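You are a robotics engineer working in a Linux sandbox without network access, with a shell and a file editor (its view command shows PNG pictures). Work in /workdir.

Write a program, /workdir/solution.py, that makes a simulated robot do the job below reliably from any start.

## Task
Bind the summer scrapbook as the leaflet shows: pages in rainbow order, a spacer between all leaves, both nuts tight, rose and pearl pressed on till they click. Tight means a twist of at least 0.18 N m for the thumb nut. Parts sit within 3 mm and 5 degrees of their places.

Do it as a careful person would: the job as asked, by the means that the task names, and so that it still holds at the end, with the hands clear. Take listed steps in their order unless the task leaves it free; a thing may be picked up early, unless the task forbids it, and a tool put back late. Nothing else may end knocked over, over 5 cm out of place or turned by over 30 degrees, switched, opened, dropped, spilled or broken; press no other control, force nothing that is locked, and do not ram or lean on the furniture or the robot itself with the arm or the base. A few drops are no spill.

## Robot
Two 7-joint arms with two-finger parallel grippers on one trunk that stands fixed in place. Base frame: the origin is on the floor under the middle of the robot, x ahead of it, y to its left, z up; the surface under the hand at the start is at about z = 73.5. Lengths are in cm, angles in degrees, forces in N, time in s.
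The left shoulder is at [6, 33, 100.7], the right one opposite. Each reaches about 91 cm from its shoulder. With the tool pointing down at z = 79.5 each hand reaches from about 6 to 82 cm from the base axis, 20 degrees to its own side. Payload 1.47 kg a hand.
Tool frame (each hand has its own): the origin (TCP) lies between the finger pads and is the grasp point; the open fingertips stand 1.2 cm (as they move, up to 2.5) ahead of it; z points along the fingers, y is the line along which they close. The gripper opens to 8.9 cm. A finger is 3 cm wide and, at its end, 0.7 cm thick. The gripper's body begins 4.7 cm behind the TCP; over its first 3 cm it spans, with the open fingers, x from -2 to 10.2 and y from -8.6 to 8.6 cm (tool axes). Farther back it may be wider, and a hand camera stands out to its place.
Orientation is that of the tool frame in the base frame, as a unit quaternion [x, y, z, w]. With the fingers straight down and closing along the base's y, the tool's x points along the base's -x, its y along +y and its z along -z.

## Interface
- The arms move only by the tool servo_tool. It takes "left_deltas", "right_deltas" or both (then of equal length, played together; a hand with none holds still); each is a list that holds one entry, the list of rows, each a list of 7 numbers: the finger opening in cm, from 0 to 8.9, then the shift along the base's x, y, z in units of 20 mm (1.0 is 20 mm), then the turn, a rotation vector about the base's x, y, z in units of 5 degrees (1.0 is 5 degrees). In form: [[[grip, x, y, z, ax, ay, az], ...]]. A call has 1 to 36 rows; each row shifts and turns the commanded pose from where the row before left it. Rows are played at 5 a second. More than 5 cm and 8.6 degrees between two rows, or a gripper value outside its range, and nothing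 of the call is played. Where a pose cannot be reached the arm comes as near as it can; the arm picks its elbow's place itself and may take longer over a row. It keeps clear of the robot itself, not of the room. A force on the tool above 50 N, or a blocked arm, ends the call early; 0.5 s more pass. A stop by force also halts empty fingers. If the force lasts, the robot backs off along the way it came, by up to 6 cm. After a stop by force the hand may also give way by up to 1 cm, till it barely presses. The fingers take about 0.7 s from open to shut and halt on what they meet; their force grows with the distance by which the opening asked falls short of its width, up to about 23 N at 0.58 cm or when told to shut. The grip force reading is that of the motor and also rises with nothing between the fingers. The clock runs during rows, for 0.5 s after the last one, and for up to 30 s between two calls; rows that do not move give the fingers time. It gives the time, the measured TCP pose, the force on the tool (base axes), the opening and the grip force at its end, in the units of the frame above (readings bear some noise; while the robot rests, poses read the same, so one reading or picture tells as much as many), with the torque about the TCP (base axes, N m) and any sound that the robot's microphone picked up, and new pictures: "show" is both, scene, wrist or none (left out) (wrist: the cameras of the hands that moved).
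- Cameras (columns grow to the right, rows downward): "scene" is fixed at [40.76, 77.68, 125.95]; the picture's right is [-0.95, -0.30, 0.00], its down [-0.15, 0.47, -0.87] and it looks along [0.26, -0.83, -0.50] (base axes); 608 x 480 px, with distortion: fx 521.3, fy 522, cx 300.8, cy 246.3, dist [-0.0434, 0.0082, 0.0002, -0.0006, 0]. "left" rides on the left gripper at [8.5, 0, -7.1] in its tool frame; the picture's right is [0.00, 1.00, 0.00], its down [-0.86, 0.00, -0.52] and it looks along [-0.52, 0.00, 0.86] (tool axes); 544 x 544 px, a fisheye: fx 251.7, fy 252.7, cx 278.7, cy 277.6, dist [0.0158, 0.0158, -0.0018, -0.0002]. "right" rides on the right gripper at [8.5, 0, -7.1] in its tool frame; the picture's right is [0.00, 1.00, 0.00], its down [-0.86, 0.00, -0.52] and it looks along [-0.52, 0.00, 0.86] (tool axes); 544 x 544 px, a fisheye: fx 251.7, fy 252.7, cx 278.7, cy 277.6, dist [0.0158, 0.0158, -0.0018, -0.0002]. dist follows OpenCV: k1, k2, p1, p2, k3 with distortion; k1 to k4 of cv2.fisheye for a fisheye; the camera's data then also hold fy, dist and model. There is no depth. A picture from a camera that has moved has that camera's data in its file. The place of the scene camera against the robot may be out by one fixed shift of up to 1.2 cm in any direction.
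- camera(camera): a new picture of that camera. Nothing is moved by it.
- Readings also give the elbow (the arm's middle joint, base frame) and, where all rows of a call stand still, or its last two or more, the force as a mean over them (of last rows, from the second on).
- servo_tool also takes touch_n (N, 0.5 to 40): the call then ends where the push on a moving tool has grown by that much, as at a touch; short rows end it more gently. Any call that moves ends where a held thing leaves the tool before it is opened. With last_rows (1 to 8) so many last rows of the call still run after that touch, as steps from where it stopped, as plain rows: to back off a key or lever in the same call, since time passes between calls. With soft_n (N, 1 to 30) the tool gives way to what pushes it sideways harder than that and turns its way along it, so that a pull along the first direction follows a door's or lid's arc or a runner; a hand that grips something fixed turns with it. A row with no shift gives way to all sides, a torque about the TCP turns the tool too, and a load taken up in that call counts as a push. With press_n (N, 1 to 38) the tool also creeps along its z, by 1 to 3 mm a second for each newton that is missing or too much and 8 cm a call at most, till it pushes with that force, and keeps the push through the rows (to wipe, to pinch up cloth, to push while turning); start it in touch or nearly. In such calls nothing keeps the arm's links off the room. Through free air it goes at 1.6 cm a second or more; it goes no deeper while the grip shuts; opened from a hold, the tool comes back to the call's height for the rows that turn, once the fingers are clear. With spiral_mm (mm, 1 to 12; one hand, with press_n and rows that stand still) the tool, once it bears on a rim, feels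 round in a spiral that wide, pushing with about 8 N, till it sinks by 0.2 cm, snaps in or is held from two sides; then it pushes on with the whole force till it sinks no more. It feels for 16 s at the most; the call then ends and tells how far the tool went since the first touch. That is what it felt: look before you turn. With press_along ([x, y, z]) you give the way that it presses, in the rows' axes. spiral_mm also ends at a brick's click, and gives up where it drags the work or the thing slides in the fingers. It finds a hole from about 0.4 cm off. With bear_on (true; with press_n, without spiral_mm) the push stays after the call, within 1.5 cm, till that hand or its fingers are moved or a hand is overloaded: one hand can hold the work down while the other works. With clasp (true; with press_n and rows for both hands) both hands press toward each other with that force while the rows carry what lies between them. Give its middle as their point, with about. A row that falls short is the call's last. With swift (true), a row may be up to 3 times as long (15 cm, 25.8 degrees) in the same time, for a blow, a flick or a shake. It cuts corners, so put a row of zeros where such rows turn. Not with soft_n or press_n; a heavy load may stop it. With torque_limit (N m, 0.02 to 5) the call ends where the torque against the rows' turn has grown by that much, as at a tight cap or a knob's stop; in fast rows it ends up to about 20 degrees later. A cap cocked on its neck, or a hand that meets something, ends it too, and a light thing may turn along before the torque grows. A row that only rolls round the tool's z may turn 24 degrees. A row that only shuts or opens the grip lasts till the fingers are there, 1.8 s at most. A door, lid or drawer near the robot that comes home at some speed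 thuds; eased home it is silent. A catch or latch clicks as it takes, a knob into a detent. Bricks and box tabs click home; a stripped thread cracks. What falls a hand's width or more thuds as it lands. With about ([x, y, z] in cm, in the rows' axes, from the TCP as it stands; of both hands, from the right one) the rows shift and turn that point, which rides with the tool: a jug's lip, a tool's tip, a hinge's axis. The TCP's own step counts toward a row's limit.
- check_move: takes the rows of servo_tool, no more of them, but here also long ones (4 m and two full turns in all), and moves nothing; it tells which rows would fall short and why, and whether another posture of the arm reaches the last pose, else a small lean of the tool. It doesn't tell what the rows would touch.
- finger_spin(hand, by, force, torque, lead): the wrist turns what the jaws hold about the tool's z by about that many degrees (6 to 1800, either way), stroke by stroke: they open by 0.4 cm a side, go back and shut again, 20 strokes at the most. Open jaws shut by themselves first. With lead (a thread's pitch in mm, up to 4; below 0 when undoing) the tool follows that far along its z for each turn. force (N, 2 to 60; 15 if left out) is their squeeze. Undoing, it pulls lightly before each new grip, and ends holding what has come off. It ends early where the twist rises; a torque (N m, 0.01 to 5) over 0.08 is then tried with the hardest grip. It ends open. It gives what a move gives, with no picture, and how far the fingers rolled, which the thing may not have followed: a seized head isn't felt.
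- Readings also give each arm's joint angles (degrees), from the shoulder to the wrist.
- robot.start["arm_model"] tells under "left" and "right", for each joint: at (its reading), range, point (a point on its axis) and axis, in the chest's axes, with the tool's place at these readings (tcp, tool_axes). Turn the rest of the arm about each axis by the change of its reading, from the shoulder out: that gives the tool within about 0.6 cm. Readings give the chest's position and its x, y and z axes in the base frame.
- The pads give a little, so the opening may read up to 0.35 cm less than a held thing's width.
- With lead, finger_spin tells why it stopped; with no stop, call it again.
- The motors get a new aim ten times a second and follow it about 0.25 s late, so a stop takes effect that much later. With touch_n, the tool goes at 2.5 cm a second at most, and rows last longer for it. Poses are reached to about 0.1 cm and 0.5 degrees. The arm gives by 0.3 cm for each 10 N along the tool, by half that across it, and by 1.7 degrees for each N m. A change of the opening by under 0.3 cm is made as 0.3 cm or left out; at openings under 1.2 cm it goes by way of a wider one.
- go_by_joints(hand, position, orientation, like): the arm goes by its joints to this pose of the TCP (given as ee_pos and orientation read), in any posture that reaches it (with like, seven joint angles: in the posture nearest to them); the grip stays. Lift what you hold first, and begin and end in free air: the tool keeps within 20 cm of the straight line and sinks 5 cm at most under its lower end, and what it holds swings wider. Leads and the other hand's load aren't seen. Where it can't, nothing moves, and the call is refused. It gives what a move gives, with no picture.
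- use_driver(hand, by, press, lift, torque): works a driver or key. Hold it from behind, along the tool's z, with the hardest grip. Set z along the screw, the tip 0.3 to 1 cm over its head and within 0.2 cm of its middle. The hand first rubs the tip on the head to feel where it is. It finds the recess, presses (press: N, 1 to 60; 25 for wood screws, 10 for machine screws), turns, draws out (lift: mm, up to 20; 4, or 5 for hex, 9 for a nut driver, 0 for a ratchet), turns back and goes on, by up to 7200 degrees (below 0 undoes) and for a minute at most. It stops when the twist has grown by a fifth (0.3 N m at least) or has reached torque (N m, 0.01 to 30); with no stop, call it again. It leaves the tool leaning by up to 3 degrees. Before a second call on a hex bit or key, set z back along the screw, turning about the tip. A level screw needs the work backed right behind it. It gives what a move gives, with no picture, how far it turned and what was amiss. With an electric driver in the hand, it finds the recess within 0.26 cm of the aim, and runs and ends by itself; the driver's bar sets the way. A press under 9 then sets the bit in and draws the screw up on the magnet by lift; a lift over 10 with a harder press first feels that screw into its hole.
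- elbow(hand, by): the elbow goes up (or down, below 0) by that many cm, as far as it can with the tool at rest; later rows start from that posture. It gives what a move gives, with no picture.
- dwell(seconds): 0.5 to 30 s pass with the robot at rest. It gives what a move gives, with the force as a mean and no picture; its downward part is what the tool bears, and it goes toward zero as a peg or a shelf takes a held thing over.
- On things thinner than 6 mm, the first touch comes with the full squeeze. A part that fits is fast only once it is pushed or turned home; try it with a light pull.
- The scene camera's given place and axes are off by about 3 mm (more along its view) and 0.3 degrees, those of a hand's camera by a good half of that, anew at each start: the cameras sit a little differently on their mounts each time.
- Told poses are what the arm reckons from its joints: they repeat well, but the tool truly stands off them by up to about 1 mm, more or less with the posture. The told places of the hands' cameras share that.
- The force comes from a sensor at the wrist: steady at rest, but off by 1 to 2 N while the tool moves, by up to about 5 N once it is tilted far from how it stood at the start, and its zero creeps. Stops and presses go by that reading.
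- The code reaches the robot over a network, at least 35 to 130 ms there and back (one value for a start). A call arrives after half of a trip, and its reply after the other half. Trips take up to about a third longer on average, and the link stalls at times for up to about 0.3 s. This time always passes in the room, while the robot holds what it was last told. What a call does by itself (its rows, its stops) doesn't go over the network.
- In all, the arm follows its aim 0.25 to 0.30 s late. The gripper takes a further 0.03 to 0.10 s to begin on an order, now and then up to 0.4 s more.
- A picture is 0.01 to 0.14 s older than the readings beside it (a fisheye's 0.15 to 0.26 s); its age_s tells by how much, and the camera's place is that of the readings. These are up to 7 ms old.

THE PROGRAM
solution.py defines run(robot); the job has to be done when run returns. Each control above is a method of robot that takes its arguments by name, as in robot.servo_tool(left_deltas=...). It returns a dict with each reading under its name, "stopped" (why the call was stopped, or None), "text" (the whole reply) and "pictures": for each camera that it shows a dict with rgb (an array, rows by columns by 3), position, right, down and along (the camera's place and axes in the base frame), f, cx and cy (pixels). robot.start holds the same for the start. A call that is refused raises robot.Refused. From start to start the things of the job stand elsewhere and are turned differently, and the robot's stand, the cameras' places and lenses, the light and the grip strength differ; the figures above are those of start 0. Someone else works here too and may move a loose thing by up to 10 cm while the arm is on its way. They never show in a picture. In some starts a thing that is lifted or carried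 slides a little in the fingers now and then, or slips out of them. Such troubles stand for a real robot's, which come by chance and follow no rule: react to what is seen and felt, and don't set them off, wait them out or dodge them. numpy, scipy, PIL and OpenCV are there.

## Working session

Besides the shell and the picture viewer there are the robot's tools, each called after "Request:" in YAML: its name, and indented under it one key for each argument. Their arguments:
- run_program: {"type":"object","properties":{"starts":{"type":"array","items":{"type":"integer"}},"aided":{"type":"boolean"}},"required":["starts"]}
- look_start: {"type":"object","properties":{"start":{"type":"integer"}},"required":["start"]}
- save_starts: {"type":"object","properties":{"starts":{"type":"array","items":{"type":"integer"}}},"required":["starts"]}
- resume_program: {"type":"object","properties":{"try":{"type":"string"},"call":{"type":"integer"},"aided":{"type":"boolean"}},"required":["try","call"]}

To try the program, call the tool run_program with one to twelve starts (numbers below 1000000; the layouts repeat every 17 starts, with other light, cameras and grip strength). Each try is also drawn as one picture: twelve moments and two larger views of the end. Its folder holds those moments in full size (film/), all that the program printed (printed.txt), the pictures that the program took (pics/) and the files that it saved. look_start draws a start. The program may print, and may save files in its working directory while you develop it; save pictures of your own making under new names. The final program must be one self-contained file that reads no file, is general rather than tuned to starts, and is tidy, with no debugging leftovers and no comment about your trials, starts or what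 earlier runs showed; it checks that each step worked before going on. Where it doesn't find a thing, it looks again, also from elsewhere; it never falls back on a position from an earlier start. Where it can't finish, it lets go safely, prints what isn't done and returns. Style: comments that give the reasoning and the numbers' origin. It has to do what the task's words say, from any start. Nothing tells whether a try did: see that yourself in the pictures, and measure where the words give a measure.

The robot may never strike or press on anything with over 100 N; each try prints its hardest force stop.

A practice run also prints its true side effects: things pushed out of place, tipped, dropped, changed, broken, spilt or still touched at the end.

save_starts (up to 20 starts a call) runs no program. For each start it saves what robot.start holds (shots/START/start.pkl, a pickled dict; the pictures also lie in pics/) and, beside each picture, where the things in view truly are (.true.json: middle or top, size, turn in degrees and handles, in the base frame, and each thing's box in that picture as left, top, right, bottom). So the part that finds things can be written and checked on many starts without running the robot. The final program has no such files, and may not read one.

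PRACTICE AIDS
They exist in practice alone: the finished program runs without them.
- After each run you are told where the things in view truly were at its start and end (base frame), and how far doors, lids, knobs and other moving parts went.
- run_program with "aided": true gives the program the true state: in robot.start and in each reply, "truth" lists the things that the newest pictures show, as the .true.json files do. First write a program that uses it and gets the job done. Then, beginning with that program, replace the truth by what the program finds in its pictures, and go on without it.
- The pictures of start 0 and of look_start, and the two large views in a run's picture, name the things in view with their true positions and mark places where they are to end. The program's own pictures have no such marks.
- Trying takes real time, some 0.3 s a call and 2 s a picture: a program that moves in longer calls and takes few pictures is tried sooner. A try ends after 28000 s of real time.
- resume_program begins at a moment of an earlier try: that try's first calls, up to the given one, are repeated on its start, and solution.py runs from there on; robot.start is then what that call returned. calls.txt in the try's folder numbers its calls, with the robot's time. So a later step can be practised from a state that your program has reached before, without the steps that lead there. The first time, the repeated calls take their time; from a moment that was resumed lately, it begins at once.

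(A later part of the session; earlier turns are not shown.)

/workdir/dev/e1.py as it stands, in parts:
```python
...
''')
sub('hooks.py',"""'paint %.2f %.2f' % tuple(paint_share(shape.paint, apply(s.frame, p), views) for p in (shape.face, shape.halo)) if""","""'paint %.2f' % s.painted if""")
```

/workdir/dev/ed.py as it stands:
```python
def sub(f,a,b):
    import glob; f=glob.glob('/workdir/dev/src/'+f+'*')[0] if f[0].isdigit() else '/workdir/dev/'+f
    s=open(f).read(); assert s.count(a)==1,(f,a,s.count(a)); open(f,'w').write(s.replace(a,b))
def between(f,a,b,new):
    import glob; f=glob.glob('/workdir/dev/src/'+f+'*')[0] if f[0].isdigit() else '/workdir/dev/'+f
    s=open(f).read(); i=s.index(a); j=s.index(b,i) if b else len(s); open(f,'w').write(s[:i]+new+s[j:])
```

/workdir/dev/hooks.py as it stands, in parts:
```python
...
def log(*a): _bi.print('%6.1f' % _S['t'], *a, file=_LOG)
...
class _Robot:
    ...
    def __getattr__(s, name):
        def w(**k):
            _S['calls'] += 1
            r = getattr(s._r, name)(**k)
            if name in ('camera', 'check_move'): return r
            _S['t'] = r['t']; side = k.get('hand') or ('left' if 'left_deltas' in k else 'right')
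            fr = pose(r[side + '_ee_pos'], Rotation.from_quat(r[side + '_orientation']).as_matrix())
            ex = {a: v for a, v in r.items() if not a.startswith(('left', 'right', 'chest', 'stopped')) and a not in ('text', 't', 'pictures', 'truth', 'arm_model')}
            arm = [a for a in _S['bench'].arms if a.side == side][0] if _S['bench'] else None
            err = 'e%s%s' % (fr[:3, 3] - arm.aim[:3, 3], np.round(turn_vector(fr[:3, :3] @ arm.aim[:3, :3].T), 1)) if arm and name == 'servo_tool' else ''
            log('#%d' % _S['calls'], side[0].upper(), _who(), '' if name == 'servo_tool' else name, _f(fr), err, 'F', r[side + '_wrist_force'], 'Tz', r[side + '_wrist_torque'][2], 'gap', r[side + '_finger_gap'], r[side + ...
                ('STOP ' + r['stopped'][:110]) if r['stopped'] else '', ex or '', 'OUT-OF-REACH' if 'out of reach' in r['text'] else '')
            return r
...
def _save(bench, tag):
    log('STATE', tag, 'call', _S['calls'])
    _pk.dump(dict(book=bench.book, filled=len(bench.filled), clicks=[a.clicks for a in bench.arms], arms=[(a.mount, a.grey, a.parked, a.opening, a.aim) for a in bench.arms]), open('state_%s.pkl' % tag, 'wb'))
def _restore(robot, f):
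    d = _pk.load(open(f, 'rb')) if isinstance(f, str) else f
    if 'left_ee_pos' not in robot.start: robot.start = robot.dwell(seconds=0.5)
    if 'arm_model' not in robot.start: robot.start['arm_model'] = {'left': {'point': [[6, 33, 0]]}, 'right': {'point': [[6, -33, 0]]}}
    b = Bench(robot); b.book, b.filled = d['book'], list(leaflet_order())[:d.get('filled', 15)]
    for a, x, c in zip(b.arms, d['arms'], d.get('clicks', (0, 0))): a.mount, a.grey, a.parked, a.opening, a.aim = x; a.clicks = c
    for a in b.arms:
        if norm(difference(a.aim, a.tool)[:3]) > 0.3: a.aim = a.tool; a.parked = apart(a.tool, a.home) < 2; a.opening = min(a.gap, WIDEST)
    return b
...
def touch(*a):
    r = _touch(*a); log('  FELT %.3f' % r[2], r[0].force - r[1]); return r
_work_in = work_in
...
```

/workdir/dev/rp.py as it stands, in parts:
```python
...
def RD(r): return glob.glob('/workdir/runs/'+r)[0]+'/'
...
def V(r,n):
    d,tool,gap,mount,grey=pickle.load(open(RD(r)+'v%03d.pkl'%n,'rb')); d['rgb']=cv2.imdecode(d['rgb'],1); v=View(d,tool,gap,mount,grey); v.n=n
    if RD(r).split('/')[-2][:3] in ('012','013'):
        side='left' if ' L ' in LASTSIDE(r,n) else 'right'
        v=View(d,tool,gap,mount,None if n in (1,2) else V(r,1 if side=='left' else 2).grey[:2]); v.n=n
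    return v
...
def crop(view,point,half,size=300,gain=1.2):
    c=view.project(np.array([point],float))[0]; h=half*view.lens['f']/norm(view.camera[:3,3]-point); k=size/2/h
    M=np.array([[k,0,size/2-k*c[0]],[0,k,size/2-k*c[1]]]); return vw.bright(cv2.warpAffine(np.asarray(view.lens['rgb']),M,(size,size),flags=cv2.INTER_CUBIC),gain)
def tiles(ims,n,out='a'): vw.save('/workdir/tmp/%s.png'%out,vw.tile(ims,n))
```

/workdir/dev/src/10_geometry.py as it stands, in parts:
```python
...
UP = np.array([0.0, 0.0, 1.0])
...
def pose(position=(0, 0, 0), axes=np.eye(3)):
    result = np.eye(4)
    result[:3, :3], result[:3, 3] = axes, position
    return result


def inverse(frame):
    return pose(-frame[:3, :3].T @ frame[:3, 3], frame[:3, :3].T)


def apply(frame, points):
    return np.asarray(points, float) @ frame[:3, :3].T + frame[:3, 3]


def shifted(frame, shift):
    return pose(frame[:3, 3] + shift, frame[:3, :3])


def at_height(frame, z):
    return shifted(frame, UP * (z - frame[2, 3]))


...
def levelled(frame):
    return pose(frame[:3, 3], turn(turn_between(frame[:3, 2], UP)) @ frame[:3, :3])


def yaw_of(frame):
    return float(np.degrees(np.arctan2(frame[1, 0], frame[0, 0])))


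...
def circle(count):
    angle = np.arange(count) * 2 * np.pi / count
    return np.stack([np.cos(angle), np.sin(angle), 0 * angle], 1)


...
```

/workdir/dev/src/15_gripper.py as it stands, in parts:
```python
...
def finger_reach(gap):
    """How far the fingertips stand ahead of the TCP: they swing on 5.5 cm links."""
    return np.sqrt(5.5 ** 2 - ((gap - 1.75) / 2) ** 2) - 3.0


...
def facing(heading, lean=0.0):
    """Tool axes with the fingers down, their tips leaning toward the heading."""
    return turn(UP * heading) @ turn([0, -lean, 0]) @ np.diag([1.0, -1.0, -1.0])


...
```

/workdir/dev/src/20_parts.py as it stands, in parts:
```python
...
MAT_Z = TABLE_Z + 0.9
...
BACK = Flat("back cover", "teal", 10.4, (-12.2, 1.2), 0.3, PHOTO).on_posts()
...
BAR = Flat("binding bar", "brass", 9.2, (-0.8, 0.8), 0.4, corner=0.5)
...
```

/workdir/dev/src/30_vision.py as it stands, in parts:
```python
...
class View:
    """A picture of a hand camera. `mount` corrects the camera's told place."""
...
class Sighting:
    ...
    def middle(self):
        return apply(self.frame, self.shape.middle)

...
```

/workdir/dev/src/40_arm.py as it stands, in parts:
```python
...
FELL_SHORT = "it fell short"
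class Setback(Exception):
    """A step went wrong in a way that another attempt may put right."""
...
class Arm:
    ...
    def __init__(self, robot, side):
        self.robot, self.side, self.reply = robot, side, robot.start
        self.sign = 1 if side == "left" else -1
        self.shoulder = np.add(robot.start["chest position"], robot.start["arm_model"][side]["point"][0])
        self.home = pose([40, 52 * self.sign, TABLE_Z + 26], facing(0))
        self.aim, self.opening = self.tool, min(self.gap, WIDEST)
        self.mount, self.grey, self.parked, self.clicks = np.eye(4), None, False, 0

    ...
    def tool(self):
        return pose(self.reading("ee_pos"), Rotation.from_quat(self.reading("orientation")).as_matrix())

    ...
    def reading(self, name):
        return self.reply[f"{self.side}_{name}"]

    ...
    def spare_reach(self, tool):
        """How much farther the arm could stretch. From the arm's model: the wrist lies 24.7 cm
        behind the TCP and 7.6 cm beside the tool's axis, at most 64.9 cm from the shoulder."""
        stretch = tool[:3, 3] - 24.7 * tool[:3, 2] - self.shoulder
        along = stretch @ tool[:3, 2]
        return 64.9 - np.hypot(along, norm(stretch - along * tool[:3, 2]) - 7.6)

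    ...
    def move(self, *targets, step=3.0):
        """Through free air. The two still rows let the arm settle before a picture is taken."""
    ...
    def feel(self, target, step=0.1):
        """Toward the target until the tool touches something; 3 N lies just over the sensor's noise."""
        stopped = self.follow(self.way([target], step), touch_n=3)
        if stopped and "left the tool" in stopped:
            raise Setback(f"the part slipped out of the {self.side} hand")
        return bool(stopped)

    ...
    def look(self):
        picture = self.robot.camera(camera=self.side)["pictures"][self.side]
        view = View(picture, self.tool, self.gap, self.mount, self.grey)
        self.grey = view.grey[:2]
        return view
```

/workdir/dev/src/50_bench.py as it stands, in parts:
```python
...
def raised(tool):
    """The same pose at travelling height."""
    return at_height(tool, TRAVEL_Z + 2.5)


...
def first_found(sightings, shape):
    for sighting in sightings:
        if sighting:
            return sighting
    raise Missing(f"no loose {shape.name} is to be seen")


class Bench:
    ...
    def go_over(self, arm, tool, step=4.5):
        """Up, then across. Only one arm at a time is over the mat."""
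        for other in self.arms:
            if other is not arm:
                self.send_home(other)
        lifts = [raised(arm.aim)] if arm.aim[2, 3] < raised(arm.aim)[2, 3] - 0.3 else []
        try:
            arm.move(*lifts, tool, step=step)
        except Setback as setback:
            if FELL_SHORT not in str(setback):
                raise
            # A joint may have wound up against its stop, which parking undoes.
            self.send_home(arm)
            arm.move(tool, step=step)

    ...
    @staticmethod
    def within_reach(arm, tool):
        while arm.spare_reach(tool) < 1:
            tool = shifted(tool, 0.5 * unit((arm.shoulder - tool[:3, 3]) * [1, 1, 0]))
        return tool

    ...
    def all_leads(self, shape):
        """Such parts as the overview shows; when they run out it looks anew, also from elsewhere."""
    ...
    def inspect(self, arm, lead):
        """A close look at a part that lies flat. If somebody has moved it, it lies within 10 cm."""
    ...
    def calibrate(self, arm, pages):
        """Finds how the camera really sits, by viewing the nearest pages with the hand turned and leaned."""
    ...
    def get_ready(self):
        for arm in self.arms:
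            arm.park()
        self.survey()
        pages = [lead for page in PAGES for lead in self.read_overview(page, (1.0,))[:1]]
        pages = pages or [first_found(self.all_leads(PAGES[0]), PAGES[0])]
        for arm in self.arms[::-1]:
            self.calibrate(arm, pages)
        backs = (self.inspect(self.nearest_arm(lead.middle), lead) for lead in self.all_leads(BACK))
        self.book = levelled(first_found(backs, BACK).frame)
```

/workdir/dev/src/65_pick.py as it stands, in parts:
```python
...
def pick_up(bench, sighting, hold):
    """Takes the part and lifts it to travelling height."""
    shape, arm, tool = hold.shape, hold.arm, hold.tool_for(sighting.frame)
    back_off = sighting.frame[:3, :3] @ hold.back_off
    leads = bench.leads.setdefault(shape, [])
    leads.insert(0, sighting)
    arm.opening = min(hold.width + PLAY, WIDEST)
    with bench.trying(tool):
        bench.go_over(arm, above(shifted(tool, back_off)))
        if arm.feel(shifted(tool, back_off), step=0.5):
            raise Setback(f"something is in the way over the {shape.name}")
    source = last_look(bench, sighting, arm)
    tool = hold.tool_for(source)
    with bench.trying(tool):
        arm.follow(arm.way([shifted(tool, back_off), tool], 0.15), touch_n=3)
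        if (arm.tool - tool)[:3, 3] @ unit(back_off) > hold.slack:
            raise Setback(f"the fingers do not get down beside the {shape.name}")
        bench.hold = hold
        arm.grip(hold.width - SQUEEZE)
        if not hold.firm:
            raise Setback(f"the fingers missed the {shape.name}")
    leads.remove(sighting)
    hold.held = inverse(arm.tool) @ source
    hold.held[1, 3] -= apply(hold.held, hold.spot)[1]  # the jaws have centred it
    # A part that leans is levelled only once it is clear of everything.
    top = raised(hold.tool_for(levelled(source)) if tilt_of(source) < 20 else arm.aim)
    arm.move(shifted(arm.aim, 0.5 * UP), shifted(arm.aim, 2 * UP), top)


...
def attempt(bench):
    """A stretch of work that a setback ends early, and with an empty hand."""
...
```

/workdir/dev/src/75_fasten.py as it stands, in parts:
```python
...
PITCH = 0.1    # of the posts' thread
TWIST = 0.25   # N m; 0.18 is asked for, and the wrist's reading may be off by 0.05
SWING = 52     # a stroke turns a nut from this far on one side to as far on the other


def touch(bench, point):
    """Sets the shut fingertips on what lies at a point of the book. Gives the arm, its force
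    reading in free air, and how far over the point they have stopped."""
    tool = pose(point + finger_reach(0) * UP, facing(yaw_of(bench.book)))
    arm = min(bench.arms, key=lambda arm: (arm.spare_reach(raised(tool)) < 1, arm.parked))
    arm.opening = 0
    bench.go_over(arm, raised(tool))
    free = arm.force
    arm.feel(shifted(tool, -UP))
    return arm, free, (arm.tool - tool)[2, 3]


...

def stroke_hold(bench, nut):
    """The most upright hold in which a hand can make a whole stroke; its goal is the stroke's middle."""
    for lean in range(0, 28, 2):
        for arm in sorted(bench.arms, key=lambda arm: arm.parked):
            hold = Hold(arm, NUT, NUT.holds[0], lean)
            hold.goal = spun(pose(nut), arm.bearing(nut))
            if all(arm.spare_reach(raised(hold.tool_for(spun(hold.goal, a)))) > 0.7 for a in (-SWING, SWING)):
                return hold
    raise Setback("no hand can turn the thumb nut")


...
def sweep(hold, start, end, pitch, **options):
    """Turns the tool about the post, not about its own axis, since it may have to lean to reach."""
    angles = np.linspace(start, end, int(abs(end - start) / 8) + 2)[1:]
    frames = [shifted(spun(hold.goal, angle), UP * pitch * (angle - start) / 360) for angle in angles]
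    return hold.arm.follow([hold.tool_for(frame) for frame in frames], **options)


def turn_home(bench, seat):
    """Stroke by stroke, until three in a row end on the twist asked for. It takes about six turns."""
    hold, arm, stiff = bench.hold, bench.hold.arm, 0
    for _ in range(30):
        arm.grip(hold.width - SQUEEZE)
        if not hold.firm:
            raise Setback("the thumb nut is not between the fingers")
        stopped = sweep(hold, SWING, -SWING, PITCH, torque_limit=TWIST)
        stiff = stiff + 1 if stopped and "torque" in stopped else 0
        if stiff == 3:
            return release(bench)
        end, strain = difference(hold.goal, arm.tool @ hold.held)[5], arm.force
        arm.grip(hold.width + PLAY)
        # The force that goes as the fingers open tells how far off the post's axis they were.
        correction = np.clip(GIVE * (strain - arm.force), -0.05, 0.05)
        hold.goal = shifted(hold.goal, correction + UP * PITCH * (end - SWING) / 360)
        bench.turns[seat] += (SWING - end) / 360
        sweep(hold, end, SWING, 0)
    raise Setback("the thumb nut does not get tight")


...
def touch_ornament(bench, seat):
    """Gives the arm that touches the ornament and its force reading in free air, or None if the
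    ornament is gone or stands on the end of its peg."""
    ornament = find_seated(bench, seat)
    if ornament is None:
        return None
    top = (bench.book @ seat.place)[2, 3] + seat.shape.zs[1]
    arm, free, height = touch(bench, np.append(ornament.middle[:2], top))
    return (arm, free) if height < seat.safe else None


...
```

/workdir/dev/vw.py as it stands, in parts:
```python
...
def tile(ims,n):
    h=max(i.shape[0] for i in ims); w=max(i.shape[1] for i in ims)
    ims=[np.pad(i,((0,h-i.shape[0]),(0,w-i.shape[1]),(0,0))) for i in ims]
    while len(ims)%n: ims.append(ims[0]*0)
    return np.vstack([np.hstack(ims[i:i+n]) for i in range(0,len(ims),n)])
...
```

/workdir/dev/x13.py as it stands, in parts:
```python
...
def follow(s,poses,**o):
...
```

```bash
cd /workdir/dev; python - <<'EOF'
from ed import *
# arms agree on the book
sub('40','''        self.robot, self.side, self.reply = robot, side, robot.start
''','''        self.robot, self.side, self.reply = robot, side, robot.start
        self.offset = np.zeros(3)  # from where the arm reckons to be to where it is
''')
sub('40','''        return pose(self.reading("ee_pos"), Rotation.from_quat(self.reading("orientation")).as_matrix())''',
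'''        return pose(self.reading("ee_pos") + self.offset, Rotation.from_quat(self.reading("orientation")).as_matrix())''')
sub('40','''        view = View(picture, self.tool, self.gap, self.mount, self.grey)''',
'''        picture = dict(picture, position=picture["position"] + self.offset)
        view = View(picture, self.tool, self.gap, self.mount, self.grey)''')
between('50','''            self.calibrate(arm, pages)
''','','''            self.calibrate(arm, pages)
            back = first_found((self.inspect(arm, lead) for lead in self.all_leads(BACK)), BACK)
            self.leads[BACK].insert(0, back)
            # An arm's reckoning can be 3 mm off, so each is set by the back cover, 4 mm over the mat.
            self.book = at_height(levelled(back.frame), MAT_Z + 0.4) if self.book is None else self.book
            arm.offset = apply(self.book, BACK.middle) - back.middle
            arm.aim = shifted(arm.aim, arm.offset)


''')
sub('50','''            if FELL_SHORT not in str(setback):
                raise
''','''            if FELL_SHORT not in str(setback) or self.hold:
                raise
''')
sub('65','''    arm.move(shifted(arm.aim, 0.5 * UP), shifted(arm.aim, 2 * UP), top)''','''    arm.move(shifted(arm.aim, 0.5 * UP), shifted(arm.aim, 2 * UP), bench.within_reach(arm, top, 0.3))''')
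sub('50','''    def within_reach(arm, tool):
        while arm.spare_reach(tool) < 1:''','''    def within_reach(arm, tool, spare=1.0):
        while arm.spare_reach(tool) < spare:''')
between('75','def touch(bench','def stroke_hold','''def fingertips_at(bench, points):
    """An arm that reaches all these points of the book with its shut fingertips, and its tool's poses there."""
    for lean, arm in itertools.product(range(0, 28, 3), sorted(bench.arms, key=lambda arm: arm.parked)):
        # Leaning, the fingers touch with their lower corner.
        tips = pose((-0.9 if lean else 0, 0, finger_reach(0)))
        tools = [pose(point, facing(yaw_of(bench.book), lean)) @ inverse(tips) for point in points]
        if all(arm.spare_reach(raised(tool)) > 0.7 for tool in tools):
            return arm, *tools
    raise Setback("the book is out of reach")


def touch(bench, arm, tool):
    """Sets the shut fingertips down. Gives how far over that pose they stop, and the force reading in free air."""
    arm.opening = 0
    bench.go_over(arm, raised(tool))
    free = arm.force
    arm.feel(shifted(tool, -UP))
    return (arm.tool - tool)[2, 3], free


def settle(bench, seat):
    """The bar is let go over the posts' ledges and may stay on one. Rubbed round in ever smaller
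    circles, it comes to the middle of its play and drops. Its height is felt against the cover's."""
    arm, *tools = fingertips_at(bench, apply(bench.book @ seat.place, [[0, 0, 0], [0, -2.3, -BAR.thickness]]))
    radii = np.interp(range(36), (0, 3, 35), (0, 0.3, 0))
    rub = np.tile(circle(9), (4, 1)) * radii[:, None] - 0.2 * UP  # pressed down by 2 mm, about 4 N
    for _ in range(5):
        with attempt(bench):
            touch(bench, arm, tools[0])
            arm.follow([shifted(arm.aim, step) for step in rub])
            bar, cover = (touch(bench, arm, tool)[0] for tool in tools)
            # One end on a ledge lifts the middle by 2 mm.
            if bar < cover + 0.1:
                return
    raise Setback("the binding bar does not lie flat on the cover")


''')
sub('75','''    arm, free, height = touch(bench, np.append(ornament.middle[:2], top))
''','''    arm, tool = fingertips_at(bench, [np.append(ornament.middle[:2], top)])
    height, free = touch(bench, arm, tool)
''')
sub('75','''TWIST = 0.25   # N m; 0.18 is asked for, and the wrist's reading may be off by 0.05
''','''TWIST = 0.18   # N m, as asked
''')
sub('75','''    """Stroke by stroke, until three in a row end on the twist asked for. It takes about six turns."""
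    hold, arm, stiff = bench.hold, bench.hold.arm, 0
    for _ in range(30):''','''    """Stroke by stroke, until three in a row end on more than the twist asked for."""
    hold, arm, stiff = bench.hold, bench.hold.arm, 0
    for _ in range(36):''')
sub('75','''        stopped = sweep(hold, SWING, -SWING, PITCH, torque_limit=TWIST)
''','''        # The margin covers the reading's noise. A weak grip slips round the nut at about 0.24 N m, though,
        # so the margin shrinks once the fingers have turned on past the six turns that the nut needs.
        margin = np.interp(bench.turns[seat], (6.5, 8.5), (0.07, 0.02))
        stopped = sweep(hold, SWING, -SWING, PITCH, torque_limit=float(TWIST + margin))
''')
sub('hooks.py',"log('  FELT %.3f' % r[2], r[0].force - r[1])","log('  FELT %.3f' % r[0], a[1].force - r[1])")
sub('hooks.py',"clicks=[a.clicks for a in bench.arms],","clicks=[a.clicks for a in bench.arms], offsets=[a.offset for a in bench.arms],")
sub('hooks.py',"    for a in b.arms:\n        if norm","    for a, o in zip(b.arms, d.get('offsets', [])): a.offset = o\n    for a in b.arms:\n        if norm")
sub('hooks.py',"(fr[:3, 3] - arm.aim[:3, 3], np","(fr[:3, 3] + arm.offset - arm.aim[:3, 3], np")
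EOF
awk '$1>864 && $1<1056' ../runs/043_start105/log.txt | grep "FOUND\|hold \|pick_up\|push_clear\|PRINT\|<feel" | grep -v "look v" | sed 's/command<//; s/e\[[^]]*\]\[[^]]*\]//; s/STOP.*/STOP/' | cut -c1-200 | head -42; python - <<'EOF'
from rp import *
import re
L=[l for l in open(RD('043_start105')+'log.txt') if 'FOUND' in l and float(l.split()[0])>864]
a,b=[int(re.search(r'\[(\d+),',l)[1]) for l in (L[0],L[-1])]
p=np.array([65.4,-29.7,74.6])
tiles([crop(V('043_start105',n),p,8,380) for n in (a,a+2,a+5,b,b+4,b+5)],3)
EOF
```

```text
 887.1   identify binding bar [141, 142, 143, 144, 145] [ 65.4 -29.8  74.6] FOUND [ 65.44 -29.85  74.78] t0 s1.00 w1.00 m0.75 0.6s
 887.1   hold direct_hold<fetch binding bar right w 1.60 cost 130.5+0.4 CRAMPED from [ 65.44 -29.85  76.66] [-0. -0. -0.] to [66.29 -2.83 82.81] [ 0. -0. -0.] tilt 0>0 0.0s
 887.1   hold righting_hold<fetch binding bar right w 1.60 cost 119.9+0.1 CRAMPED from [ 61.54 -29.85  76.88] [ 0. -0. -0.] to [ 56.79 -40.85  76.9 ] [ 0.  0. -0.] tilt 0>0 0.1s
 895.1 #497 R feel  [ 65.4  -29.88  78.1 ] rv[0.1 0.1] yaw 0.0  F [0.1, -0.3, -0.4] Tz 0.0 gap 2.68 0.1   
 895.1     fit205 binding bar last_look<pick_up [146] [ 65.44 -29.86  74.83] rv[ 0.  -0.2] yaw -179.9 d [ 0.   -0.01  0.06] [ 0.  -0.2  0.1] sup 1.00 weak 1.00 vis 1.00 paint 0.65
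 895.1     fit206 binding bar last_look<pick_up [141, 142, 143, 144, 145, 146] [ 65.43 -29.86  74.79] rv[ 0.5 -0. ] yaw -180.0 d [-0.01 -0.    0.01] [ 0.5 -0.   0. ] sup 1.00 weak 0.99 vis 1.00 paint 
 897.2 #499 R pick_up  [ 65.44 -29.87  77.72] rv[0.1 0.1] yaw 0.0  F [0.4, -0.2, -0.2] Tz -0.01 gap 2.68 0.1 STOP
 897.2 PRINT the fingers do not get down beside the binding bar
 907.0   identify binding bar [147, 148, 149, 150, 151] [ 65.3 -29.9  74.8] FOUND [ 65.45 -29.88  74.8 ] t1 s1.00 w1.00 m0.72 0.6s
 907.0   hold direct_hold<fetch binding bar right w 1.60 cost 157.5+0.5 CRAMPED from [ 64.31 -29.88  77.09] [ -0. -27.  -0.] to [65.15 -2.82 83.22] [ -0. -27.  -0.] tilt 0>0 0.0s
 907.0   hold righting_hold<fetch binding bar right w 1.60 cost 119.9+0.2 CRAMPED from [ 61.55 -29.88  76.9 ] [-0.  0. -0.] to [ 56.8  -41.13  76.9 ] [ 0.  0. -0.] tilt 0>0 0.1s
 914.8 #511 R feel  [ 64.33 -29.87  78.51] rv[  0.3 -27.1] yaw 0.1  F [-0.6, 1.2, 0.3] Tz -0.08 gap 2.65 0.0   
 914.8     fit207 binding bar last_look<pick_up [152] [ 65.44 -29.85  74.79] rv[ 0.  -0.4] yaw 0.2 d [-0.01  0.03 -0.01] [ 0.  -0.4  0.2] sup 1.00 weak 1.00 vis 1.00 paint 0.72
 914.8     fit208 binding bar last_look<pick_up [147, 148, 149, 150, 151, 152] [ 65.45 -29.87  74.81] rv[-0.9 -0.3] yaw 0.1 d [-0.    0.01  0.  ] [-0.9 -0.3  0.1] sup 1.00 weak 1.00 vis 1.00 paint 0.7
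 917.1 #513 R pick_up  [ 64.33 -29.85  78.15] rv[  0.3 -27. ] yaw 0.1  F [-0.5, 1.0, 0.4] Tz -0.06 gap 2.65 0.0 STOP
 917.1 PRINT the fingers do not get down beside the binding bar
 927.5   identify binding bar [153, 154, 155, 156, 157] [ 65.5 -29.9  74.8] FOUND [ 65.47 -29.86  74.8 ] t0 s1.00 w1.00 m0.71 0.6s
 927.5   hold direct_hold<fetch binding bar right w 1.60 cost 330.5+0.4 CRAMPED from [ 65.47 -29.86  76.68] [-0. -0.  0.] to [66.29 -2.83 82.81] [ 0. -0. -0.] tilt 0>0 0.1s
 927.5   hold righting_hold<fetch binding bar right w 1.60 cost 119.9+0.2 CRAMPED from [ 61.57 -29.86  76.9 ] [-0. -0.  0.] to [ 56.82 -41.11  76.9 ] [0. 0. 0.] tilt 0>0 0.2s
 935.5 #525 R feel  [ 65.42 -29.86  78.09] rv[ 0.1 -0. ] yaw -0.2  F [0.2, 0.2, -0.2] Tz 0.0 gap 2.68 0.1   
 935.5     fit209 binding bar last_look<pick_up [158] [ 65.47 -29.81  74.84] rv[-0.  -0.4] yaw 0.0 d [0.01 0.06 0.04] [-0.  -0.4  0. ] sup 1.00 weak 1.00 vis 1.00 paint 0.69
 935.5     fit210 binding bar last_look<pick_up [153, 154, 155, 156, 157, 158] [ 65.46 -29.85  74.82] rv[-0.9 -0.2] yaw -0.0 d [-0.    0.02  0.01] [-0.9 -0.2 -0. ] sup 0.99 weak 0.97 vis 1.00 paint 0.
 937.7 #527 R pick_up  [ 65.45 -29.9   77.74] rv[ 0.1 -0. ] yaw -0.2  F [0.3, 0.0, 0.3] Tz 0.0 gap 2.68 0.3 STOP
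 937.7 PRINT the fingers do not get down beside the binding bar
 947.5   identify binding bar [159, 160, 161, 162, 163] [ 65.5 -29.9  74.9] FOUND [ 65.46 -29.88  74.8 ] t1 s1.00 w1.00 m0.69 0.6s
 947.5   hold push_clear<fetch binding bar right w 0.00 cost 115.0+0.1  from [ 59.7  -29.88  77.28] [ 0. 20. -0.] to [ 63.2  -29.88  77.28] [ 0. 20. -0.] tilt 1>1 0.0s
 947.5   hold push_clear<fetch binding bar right w 0.00 cost 33.9+1.4  from [ 65.46 -32.68  76.92] [-0.  0. 90.] to [ 65.46 -29.18  76.92] [-0.  0. 90.] tilt 1>1 0.0s
 947.5   hold push_clear<fetch binding bar right w 0.00 cost 73.3+0.0  from [ 72.07 -29.88  76.92] [-0.  0. -0.] to [ 68.57 -29.88  76.92] [-0.  0. -0.] tilt 1>1 0.0s
 947.5   hold push_clear<fetch binding bar right w 0.00 cost 146.3+1.5 CRAMPED from [ 65.47 -27.08  76.92] [-0.  0. 90.] to [ 65.46 -30.58  76.92] [-0.  0. 90.] tilt 1>1 0.0s
 956.9 #539 R feel  [ 65.45 -32.63  78.4 ] rv[-0.   0.2] yaw 90.2  F [0.3, 0.1, -0.3] Tz 0.0 gap 0.0 20.1   
 960.8 #540 R feel  [ 65.47 -32.65  76.92] rv[-0.   0.2] yaw 90.2  F [0.2, 0.0, 0.0] Tz 0.0 gap 0.0 19.9   
 962.6 #541 R push_clear  [ 65.52 -31.92  76.91] rv[-0.   0.2] yaw 90.2  F [0.7, -1.1, -0.2] Tz 0.0 gap 0.0 22.2 STOP
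 975.7   identify binding bar [164, 165, 166, 167, 168] [ 65.5 -29.6  74.8] FOUND [ 65.46 -29.62  74.79] t2 s0.96 w0.93 m0.61 0.6s
 975.7   hold direct_hold<fetch binding bar right w 1.60 cost 130.5+0.4 CRAMPED from [ 65.46 -29.62  76.67] [-0.  0.  0.] to [66.29 -2.83 82.81] [ 0. -0. -0.] tilt 0>0 0.0s
 975.7   hold righting_hold<fetch binding bar right w 1.60 cost 118.3+0.2 CRAMPED from [ 61.56 -29.63  76.89] [ 0. -0.  0.] to [ 56.81 -41.13  76.9 ] [ 0. -0.  0.] tilt 0>0 0.1s
 983.6 #554 R feel  [ 65.5  -29.64  78.12] rv[0.2 0. ] yaw 0.3  F [0.5, 0.1, 0.1] Tz 0.02 gap 2.73 0.0   
 983.6     fit211 binding bar last_look<pick_up [169] [ 65.49 -29.6   74.82] rv[ 0.  -0.4] yaw 0.5 d [0.03 0.02 0.03] [ 0.  -0.4  0.4] sup 0.99 weak 0.99 vis 1.00 paint 0.71
 983.6     fit212 binding bar last_look<pick_up [164, 165, 166, 167, 168, 169] [ 65.47 -29.62  74.79] rv[-2.3 -0.1] yaw 0.2 d [0.01 0.01 0.  ] [-2.3 -0.1  0.1] sup 0.95 weak 0.92 vis 1.00 paint 0.66
 985.8 #556 R pick_up  [ 65.52 -29.66  77.73] rv[0.2 0. ] yaw 0.3  F [0.5, 0.0, 0.1] Tz 0.02 gap 2.73 0.0 STOP
 985.8 PRINT the fingers do not get down beside the binding bar
 995.6   identify binding bar [170, 171, 172, 173, 174] [ 65.3 -29.6  74.8] FOUND [ 65.48 -29.64  74.8 ] t1 s0.96 w0.93 m0.62 0.6s
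 995.6   hold direct_hold<fetch binding bar right w 1.60 cost 153.7+0.5 CRAMPED from [ 64.34 -29.64  77.09] [  0. -27.   0.] to [65.15 -2.82 83.22] [ -0. -27.  -0.] tilt 0>0 0.1s
```

View /workdir/tmp/a.png

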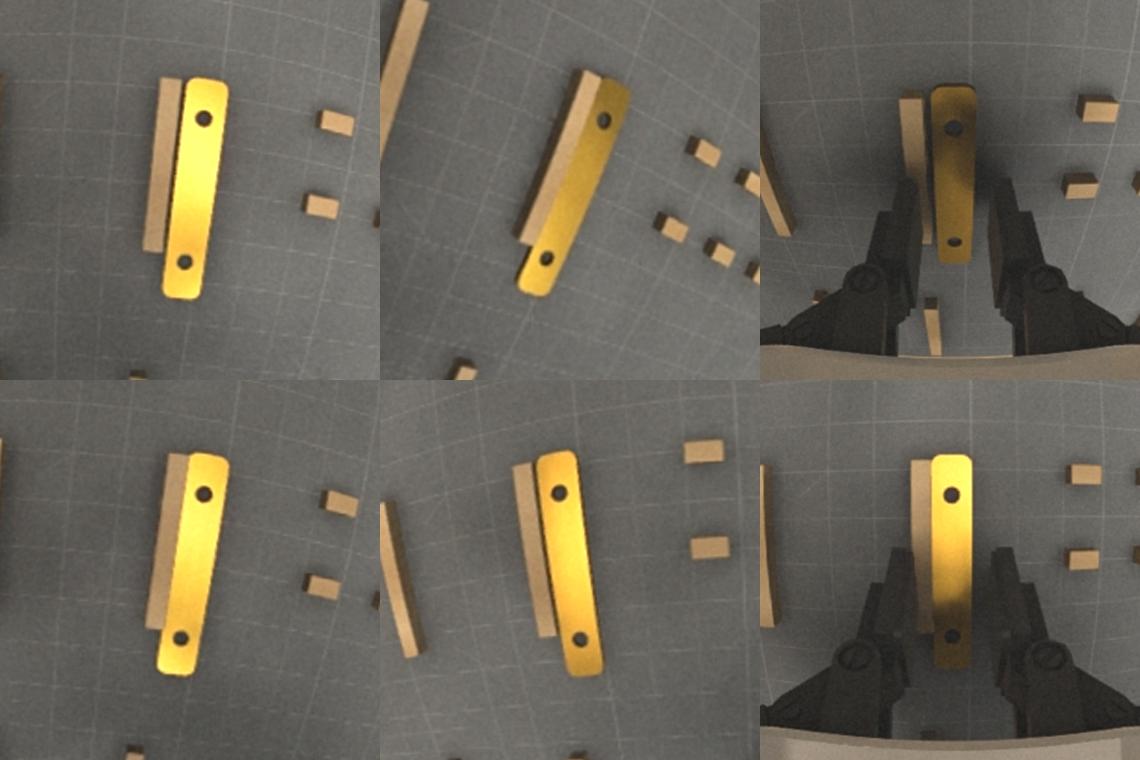

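```bash
cd /workdir/dev && wc -l src/* && cat build.sh && cat src/60_hold.py
```

```text
   11 src/05_head.py
  123 src/10_geometry.py
   40 src/15_gripper.py
  233 src/20_parts.py
  372 src/30_vision.py
  133 src/40_arm.py
  244 src/50_bench.py
  163 src/60_hold.py
  176 src/65_pick.py
  136 src/70_bind.py
  150 src/75_fasten.py
   25 src/85_run.py
 1806 total
#!/bin/bash
# build.sh [pure | extra files...]
cd /workdir
if [ "$1" = pure ]; then cat dev/src/*.py > solution.py; else cat dev/src/*.py dev/hooks.py "$@" > solution.py; fi
python -m py_compile solution.py && rm -rf __pycache__ && wc -l solution.py
# ---------------------------------------------------------------------------
# Choosing a hold: which arm takes a part, and how.
# ---------------------------------------------------------------------------

PLAY = 1.1     # the jaws open this much wider than a part; the strips lie only 2 cm apart
SQUEEZE = 0.8  # and are asked to shut this far past its width, which gives their full force
CRAMPED = 100  # the cost of a pose in which the hand is likely to touch something


def awkwardness(bench, arm, tool, gap):
    """What a pose of the tool costs, counted like degrees of lean; infinite where it cannot be had."""
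    tilt = 180 - tilt_of(tool)
    # Loose parts stand up to 2 cm over the mat.
    if tilt > STEEPEST or apply(tool, WRIST_CORNERS)[:, 2].min() < MAT_Z + 2:
        return np.inf
    spare = min(arm.spare_reach(tool), arm.spare_reach(raised(tool)))
    if spare < 0.35 or arm.wrist_turn(tool) > 150 or abs(yaw_of(tool)) > 168:
        return np.inf
    # Near full stretch the arm grows clumsy.
    cost = 4 * max(0.0, 1.2 - spare) + arm.wrist_turn(tool) / 60 + max(0.0, tilt - 35) / 2
    in_book = inverse(bench.book) @ tool
    # The hand's boxes are drawn 1 to 3 mm too large, and the book's place is known to about 1 mm.
    depth = overlap(bench.bulk, in_book, gripper_boxes(gap)[1:] + WRIST_BOXES)
    cost += np.inf if depth > 0.25 else CRAMPED * max(0.0, depth) / 0.12
    # The leaflet stands 2 cm or more behind the mat, within 35 cm of the spine, and leans back by 30 degrees.
    x, y, z = apply(in_book, WRIST_CORNERS).T
    return cost + 8 * np.max(x - MAT_EDGE - 2 - 0.5 * z, where=abs(y) < 35, initial=0)


def higher_ground(sighting, points):
    """At how many of the points the ground is higher than the part's own, 0 to 1: the mat beside
    a part on the table, anything else beside a part on the mat."""
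    if sighting.bottom > MAT_Z + 0.3 or sighting.shape.block:
        return 0.0
    share = bare_share(points, sighting.views)
    return share if sighting.bottom < MAT_Z - 0.45 else 1 - share


def clutter(sighting, tool, width):
    """The cost of what is under the fingers; the very corner of a page's rail is enough to stop them."""
    tip = finger_reach(width)
    soles = np.vstack([box_points((-1.7, 1.7), (side * (width / 2 + 0.3), side * (width / 2 + 1.5)), (tip, tip), 0.3)
                       for side in (-1, 1)])
    share = higher_ground(sighting, apply(tool, soles))
    return CRAMPED * (min(1, share / 0.03) + share)


class Hold:
    """A way to hold a part: `held` is the part's pose in the tool's frame. `way` is one of the
    part's holds, or one given in the frame `base` that rides with the part. The tool may lean,
    and slide along the pads. `goal` is where this hold can put the part."""

    def __init__(self, arm, shape, way, lean, slide=0.0, base=np.eye(4)):
        spot, heading, self.width = way
        self.arm, self.shape, self.spot = arm, shape, apply(base, spot)
        self.goal, self.rest, self.measured, self.cramped = None, None, False, False
        axes, sine = facing(heading, lean), np.sin(np.radians(lean))
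        tips = spot + slide * unit(axes[:, 0] * [1, 1, 0]) + UP * FINGER_HALF_WIDTH * abs(sine)
        self.held = inverse(base @ pose(tips - finger_reach(self.width) * axes[:, 2], axes))
        heights = apply(inverse(base), shape.cloud)[:, 2] - spot[2]
        # In the part's frame, the shift that takes the fingertips clear of it.
        self.back_off = (heights.max() + 0.8) * base[:3, 2]
        # The fingers may stop this far short, and still reach under the middle of a round part.
        self.slack = max(0.4, heights.mean() - 0.2) if isinstance(shape, Round) else 0.4
        # A leaning pad grips best near its lower corner. Held along its length, a leaf's block
        # best resists a push at the holes.
        self.cost = abs(lean) + 5 * abs(slide) - 12 * slide * sine + (8 if shape.block and heading % 180 else 0)

    @property
    def firm(self):
        """Whether the part keeps the jaws apart; the pads give by 0.35 cm at most."""
        return abs(self.arm.gap - self.width) < 0.45

    @property
    def rise(self):
        """How far the part is over its goal."""
        return (self.arm.tool @ self.held)[2, 3] - self.goal[2, 3]

    def tool_for(self, frame):
        return frame @ inverse(self.held)

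    def tool_over(self, rise):
        return self.tool_for(shifted(self.goal, rise * UP))


def cheapest(bench, sighting, holds, goals):
    """The hold that best takes the part to one of the goals, given as (cost, pose); or None."""
    best, least = None, np.inf
    for hold in sorted(holds, key=lambda h: h.cost):
        if hold.cost >= least:
            break
        tool, gap = hold.tool_for(sighting.frame), hold.width + PLAY
        at_source = awkwardness(bench, hold.arm, tool, gap)
        if hold.cost + at_source >= least:
            continue
        failures = sum(norm(difference(tool, t) / [2, 2, 2, 30, 30, 30]) < 1 for t in bench.failed)
        at_source += clutter(sighting, tool, hold.width) + 2 * CRAMPED * failures
        so_far, hold.cramped = hold.cost + at_source, at_source >= CRAMPED
        for cost, goal in goals:
            if so_far + cost < least:
                cost += so_far + awkwardness(bench, hold.arm, hold.tool_for(goal), gap)
                if cost < least:
                    best, least, hold.cost, hold.goal = hold, cost, cost, goal
    return best


def direct_hold(bench, sighting, seat):
    """A hold for the whole way to the seat. The tool leans only where the arm is too short otherwise."""
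    shape = sighting.shape
    slides = (0, -0.7, 0.7) if isinstance(shape, Flat) else (0,)
    choices = itertools.product(bench.arms, shape.holds, range(-27, 28, 3), slides)
    holds = [Hold(arm, shape, *choice) for arm, *choice in choices]
    return cheapest(bench, sighting, holds, [(0, spun(bench.book @ seat.place, angle)) for angle in seat.turns])


def tumbled_holds(bench, sighting):
    """Holds on a part as it happens to lie. A leaf has only its block; on the others the jaws
    close level, up to 1 cm under the axis, and best square to it and near its middle."""
    shape, ways, base = sighting.shape, sighting.shape.holds, np.eye(4)
    axis, clearance, step = (2, 0.2, 15) if isinstance(shape, Round) else (0, 0.0, 180)
    offsets = (0,) if isinstance(shape, Round) else (0, -1.5, 1.5, -3, 3)
    if not shape.block:
        x, y, _ = sighting.frame[:3, axis]
        base = inverse(sighting.frame) @ pose(sighting.middle, turn(UP * np.degrees(np.arctan2(y, x))))
        cloud = apply(inverse(base), shape.cloud)
        spot = np.array([0, cloud[:, 1].mean(), max(cloud[:, 2].min() + clearance, -1.0)])
        ways = [(spot + offset * base[axis, :3], heading, np.ptp(cloud @ facing(heading)[:, 1]))
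                for heading, offset in itertools.product(range(0, 360, step), offsets)]
    for arm, way, lean, slide in itertools.product(bench.arms, ways, range(-42, 43, 6), (0, -0.9, 0.9)):
        # A leaning pad reaches the part only with its lower half.
        if abs(lean) <= 27 + 17 * slide * np.sign(lean):
            hold = Hold(arm, shape, way, lean, slide, base)
            hold.cost += 0 if shape.block else 50 * abs(hold.held[1, axis]) + 3 * abs(way[0][0])
            yield hold


def free_spot(bench, sighting):
    """A bare place on the mat with room for the hand: clear of the book, and on the near side."""
    tops = [TopView(view, sighting.middle, 25, MAT_Z, cell=0.25) for view in sighting.views]
    mat, shown = (sum(masks) for masks in zip(*[(is_mat(top.tints) & top.shown, top.shown) for top in tops]))
    bare = cv2.medianBlur((mat > 0.5 * shown).astype(np.uint8), 3)
    room = cv2.distanceTransform(np.pad(bare, 1), cv2.DIST_L2, 3)[1:-1, 1:-1] * 0.25
    points = tops[0].points
    to_book, to_part = (np.linalg.norm(points - p, axis=-1) for p in (apply(bench.book, BACK.middle), sighting.middle))
    score = (np.minimum(room, sighting.shape.radius + 2) + 0.3 * np.minimum(to_book, 17 + sighting.shape.radius)
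             - 0.02 * to_part - 0.05 * abs(points[..., 0] - 60) - 10 * (room < 1))
    return points.reshape(-1, 3)[score.argmax()]


def righting_hold(bench, sighting):
    """A hold that brings a part to a free spot, and as near to upright as the hand can turn it.
    From 40 degrees it falls the rest of the way; otherwise it needs another go, upside down even two."""
    shape, frame, spot = sighting.shape, sighting.frame, free_spot(bench, sighting)
    righting, goals = turn_between(frame[:3, 2], UP), []
    for share, yaw in itertools.product(np.linspace(1, 0, int(norm(righting) / 4) + 1), range(-180, 180, 45)):
        axes = turn(yaw * UP) @ turn(share * righting) @ frame[:3, :3]
        goal = pose(spot, axes) @ pose(-shape.middle)
        goal = shifted(goal, UP * (MAT_Z - apply(goal, shape.cloud)[:, 2].min()))
        goes_left = np.interp(tilt_of(goal), (0, 40, 50, 105, 125, 180), (0, 0.2, 1, 1.2, 2, 2.2))
        goals.append((70 * goes_left + abs(yaw) / 90, goal))
    return cheapest(bench, sighting, tumbled_holds(bench, sighting), goals)
```

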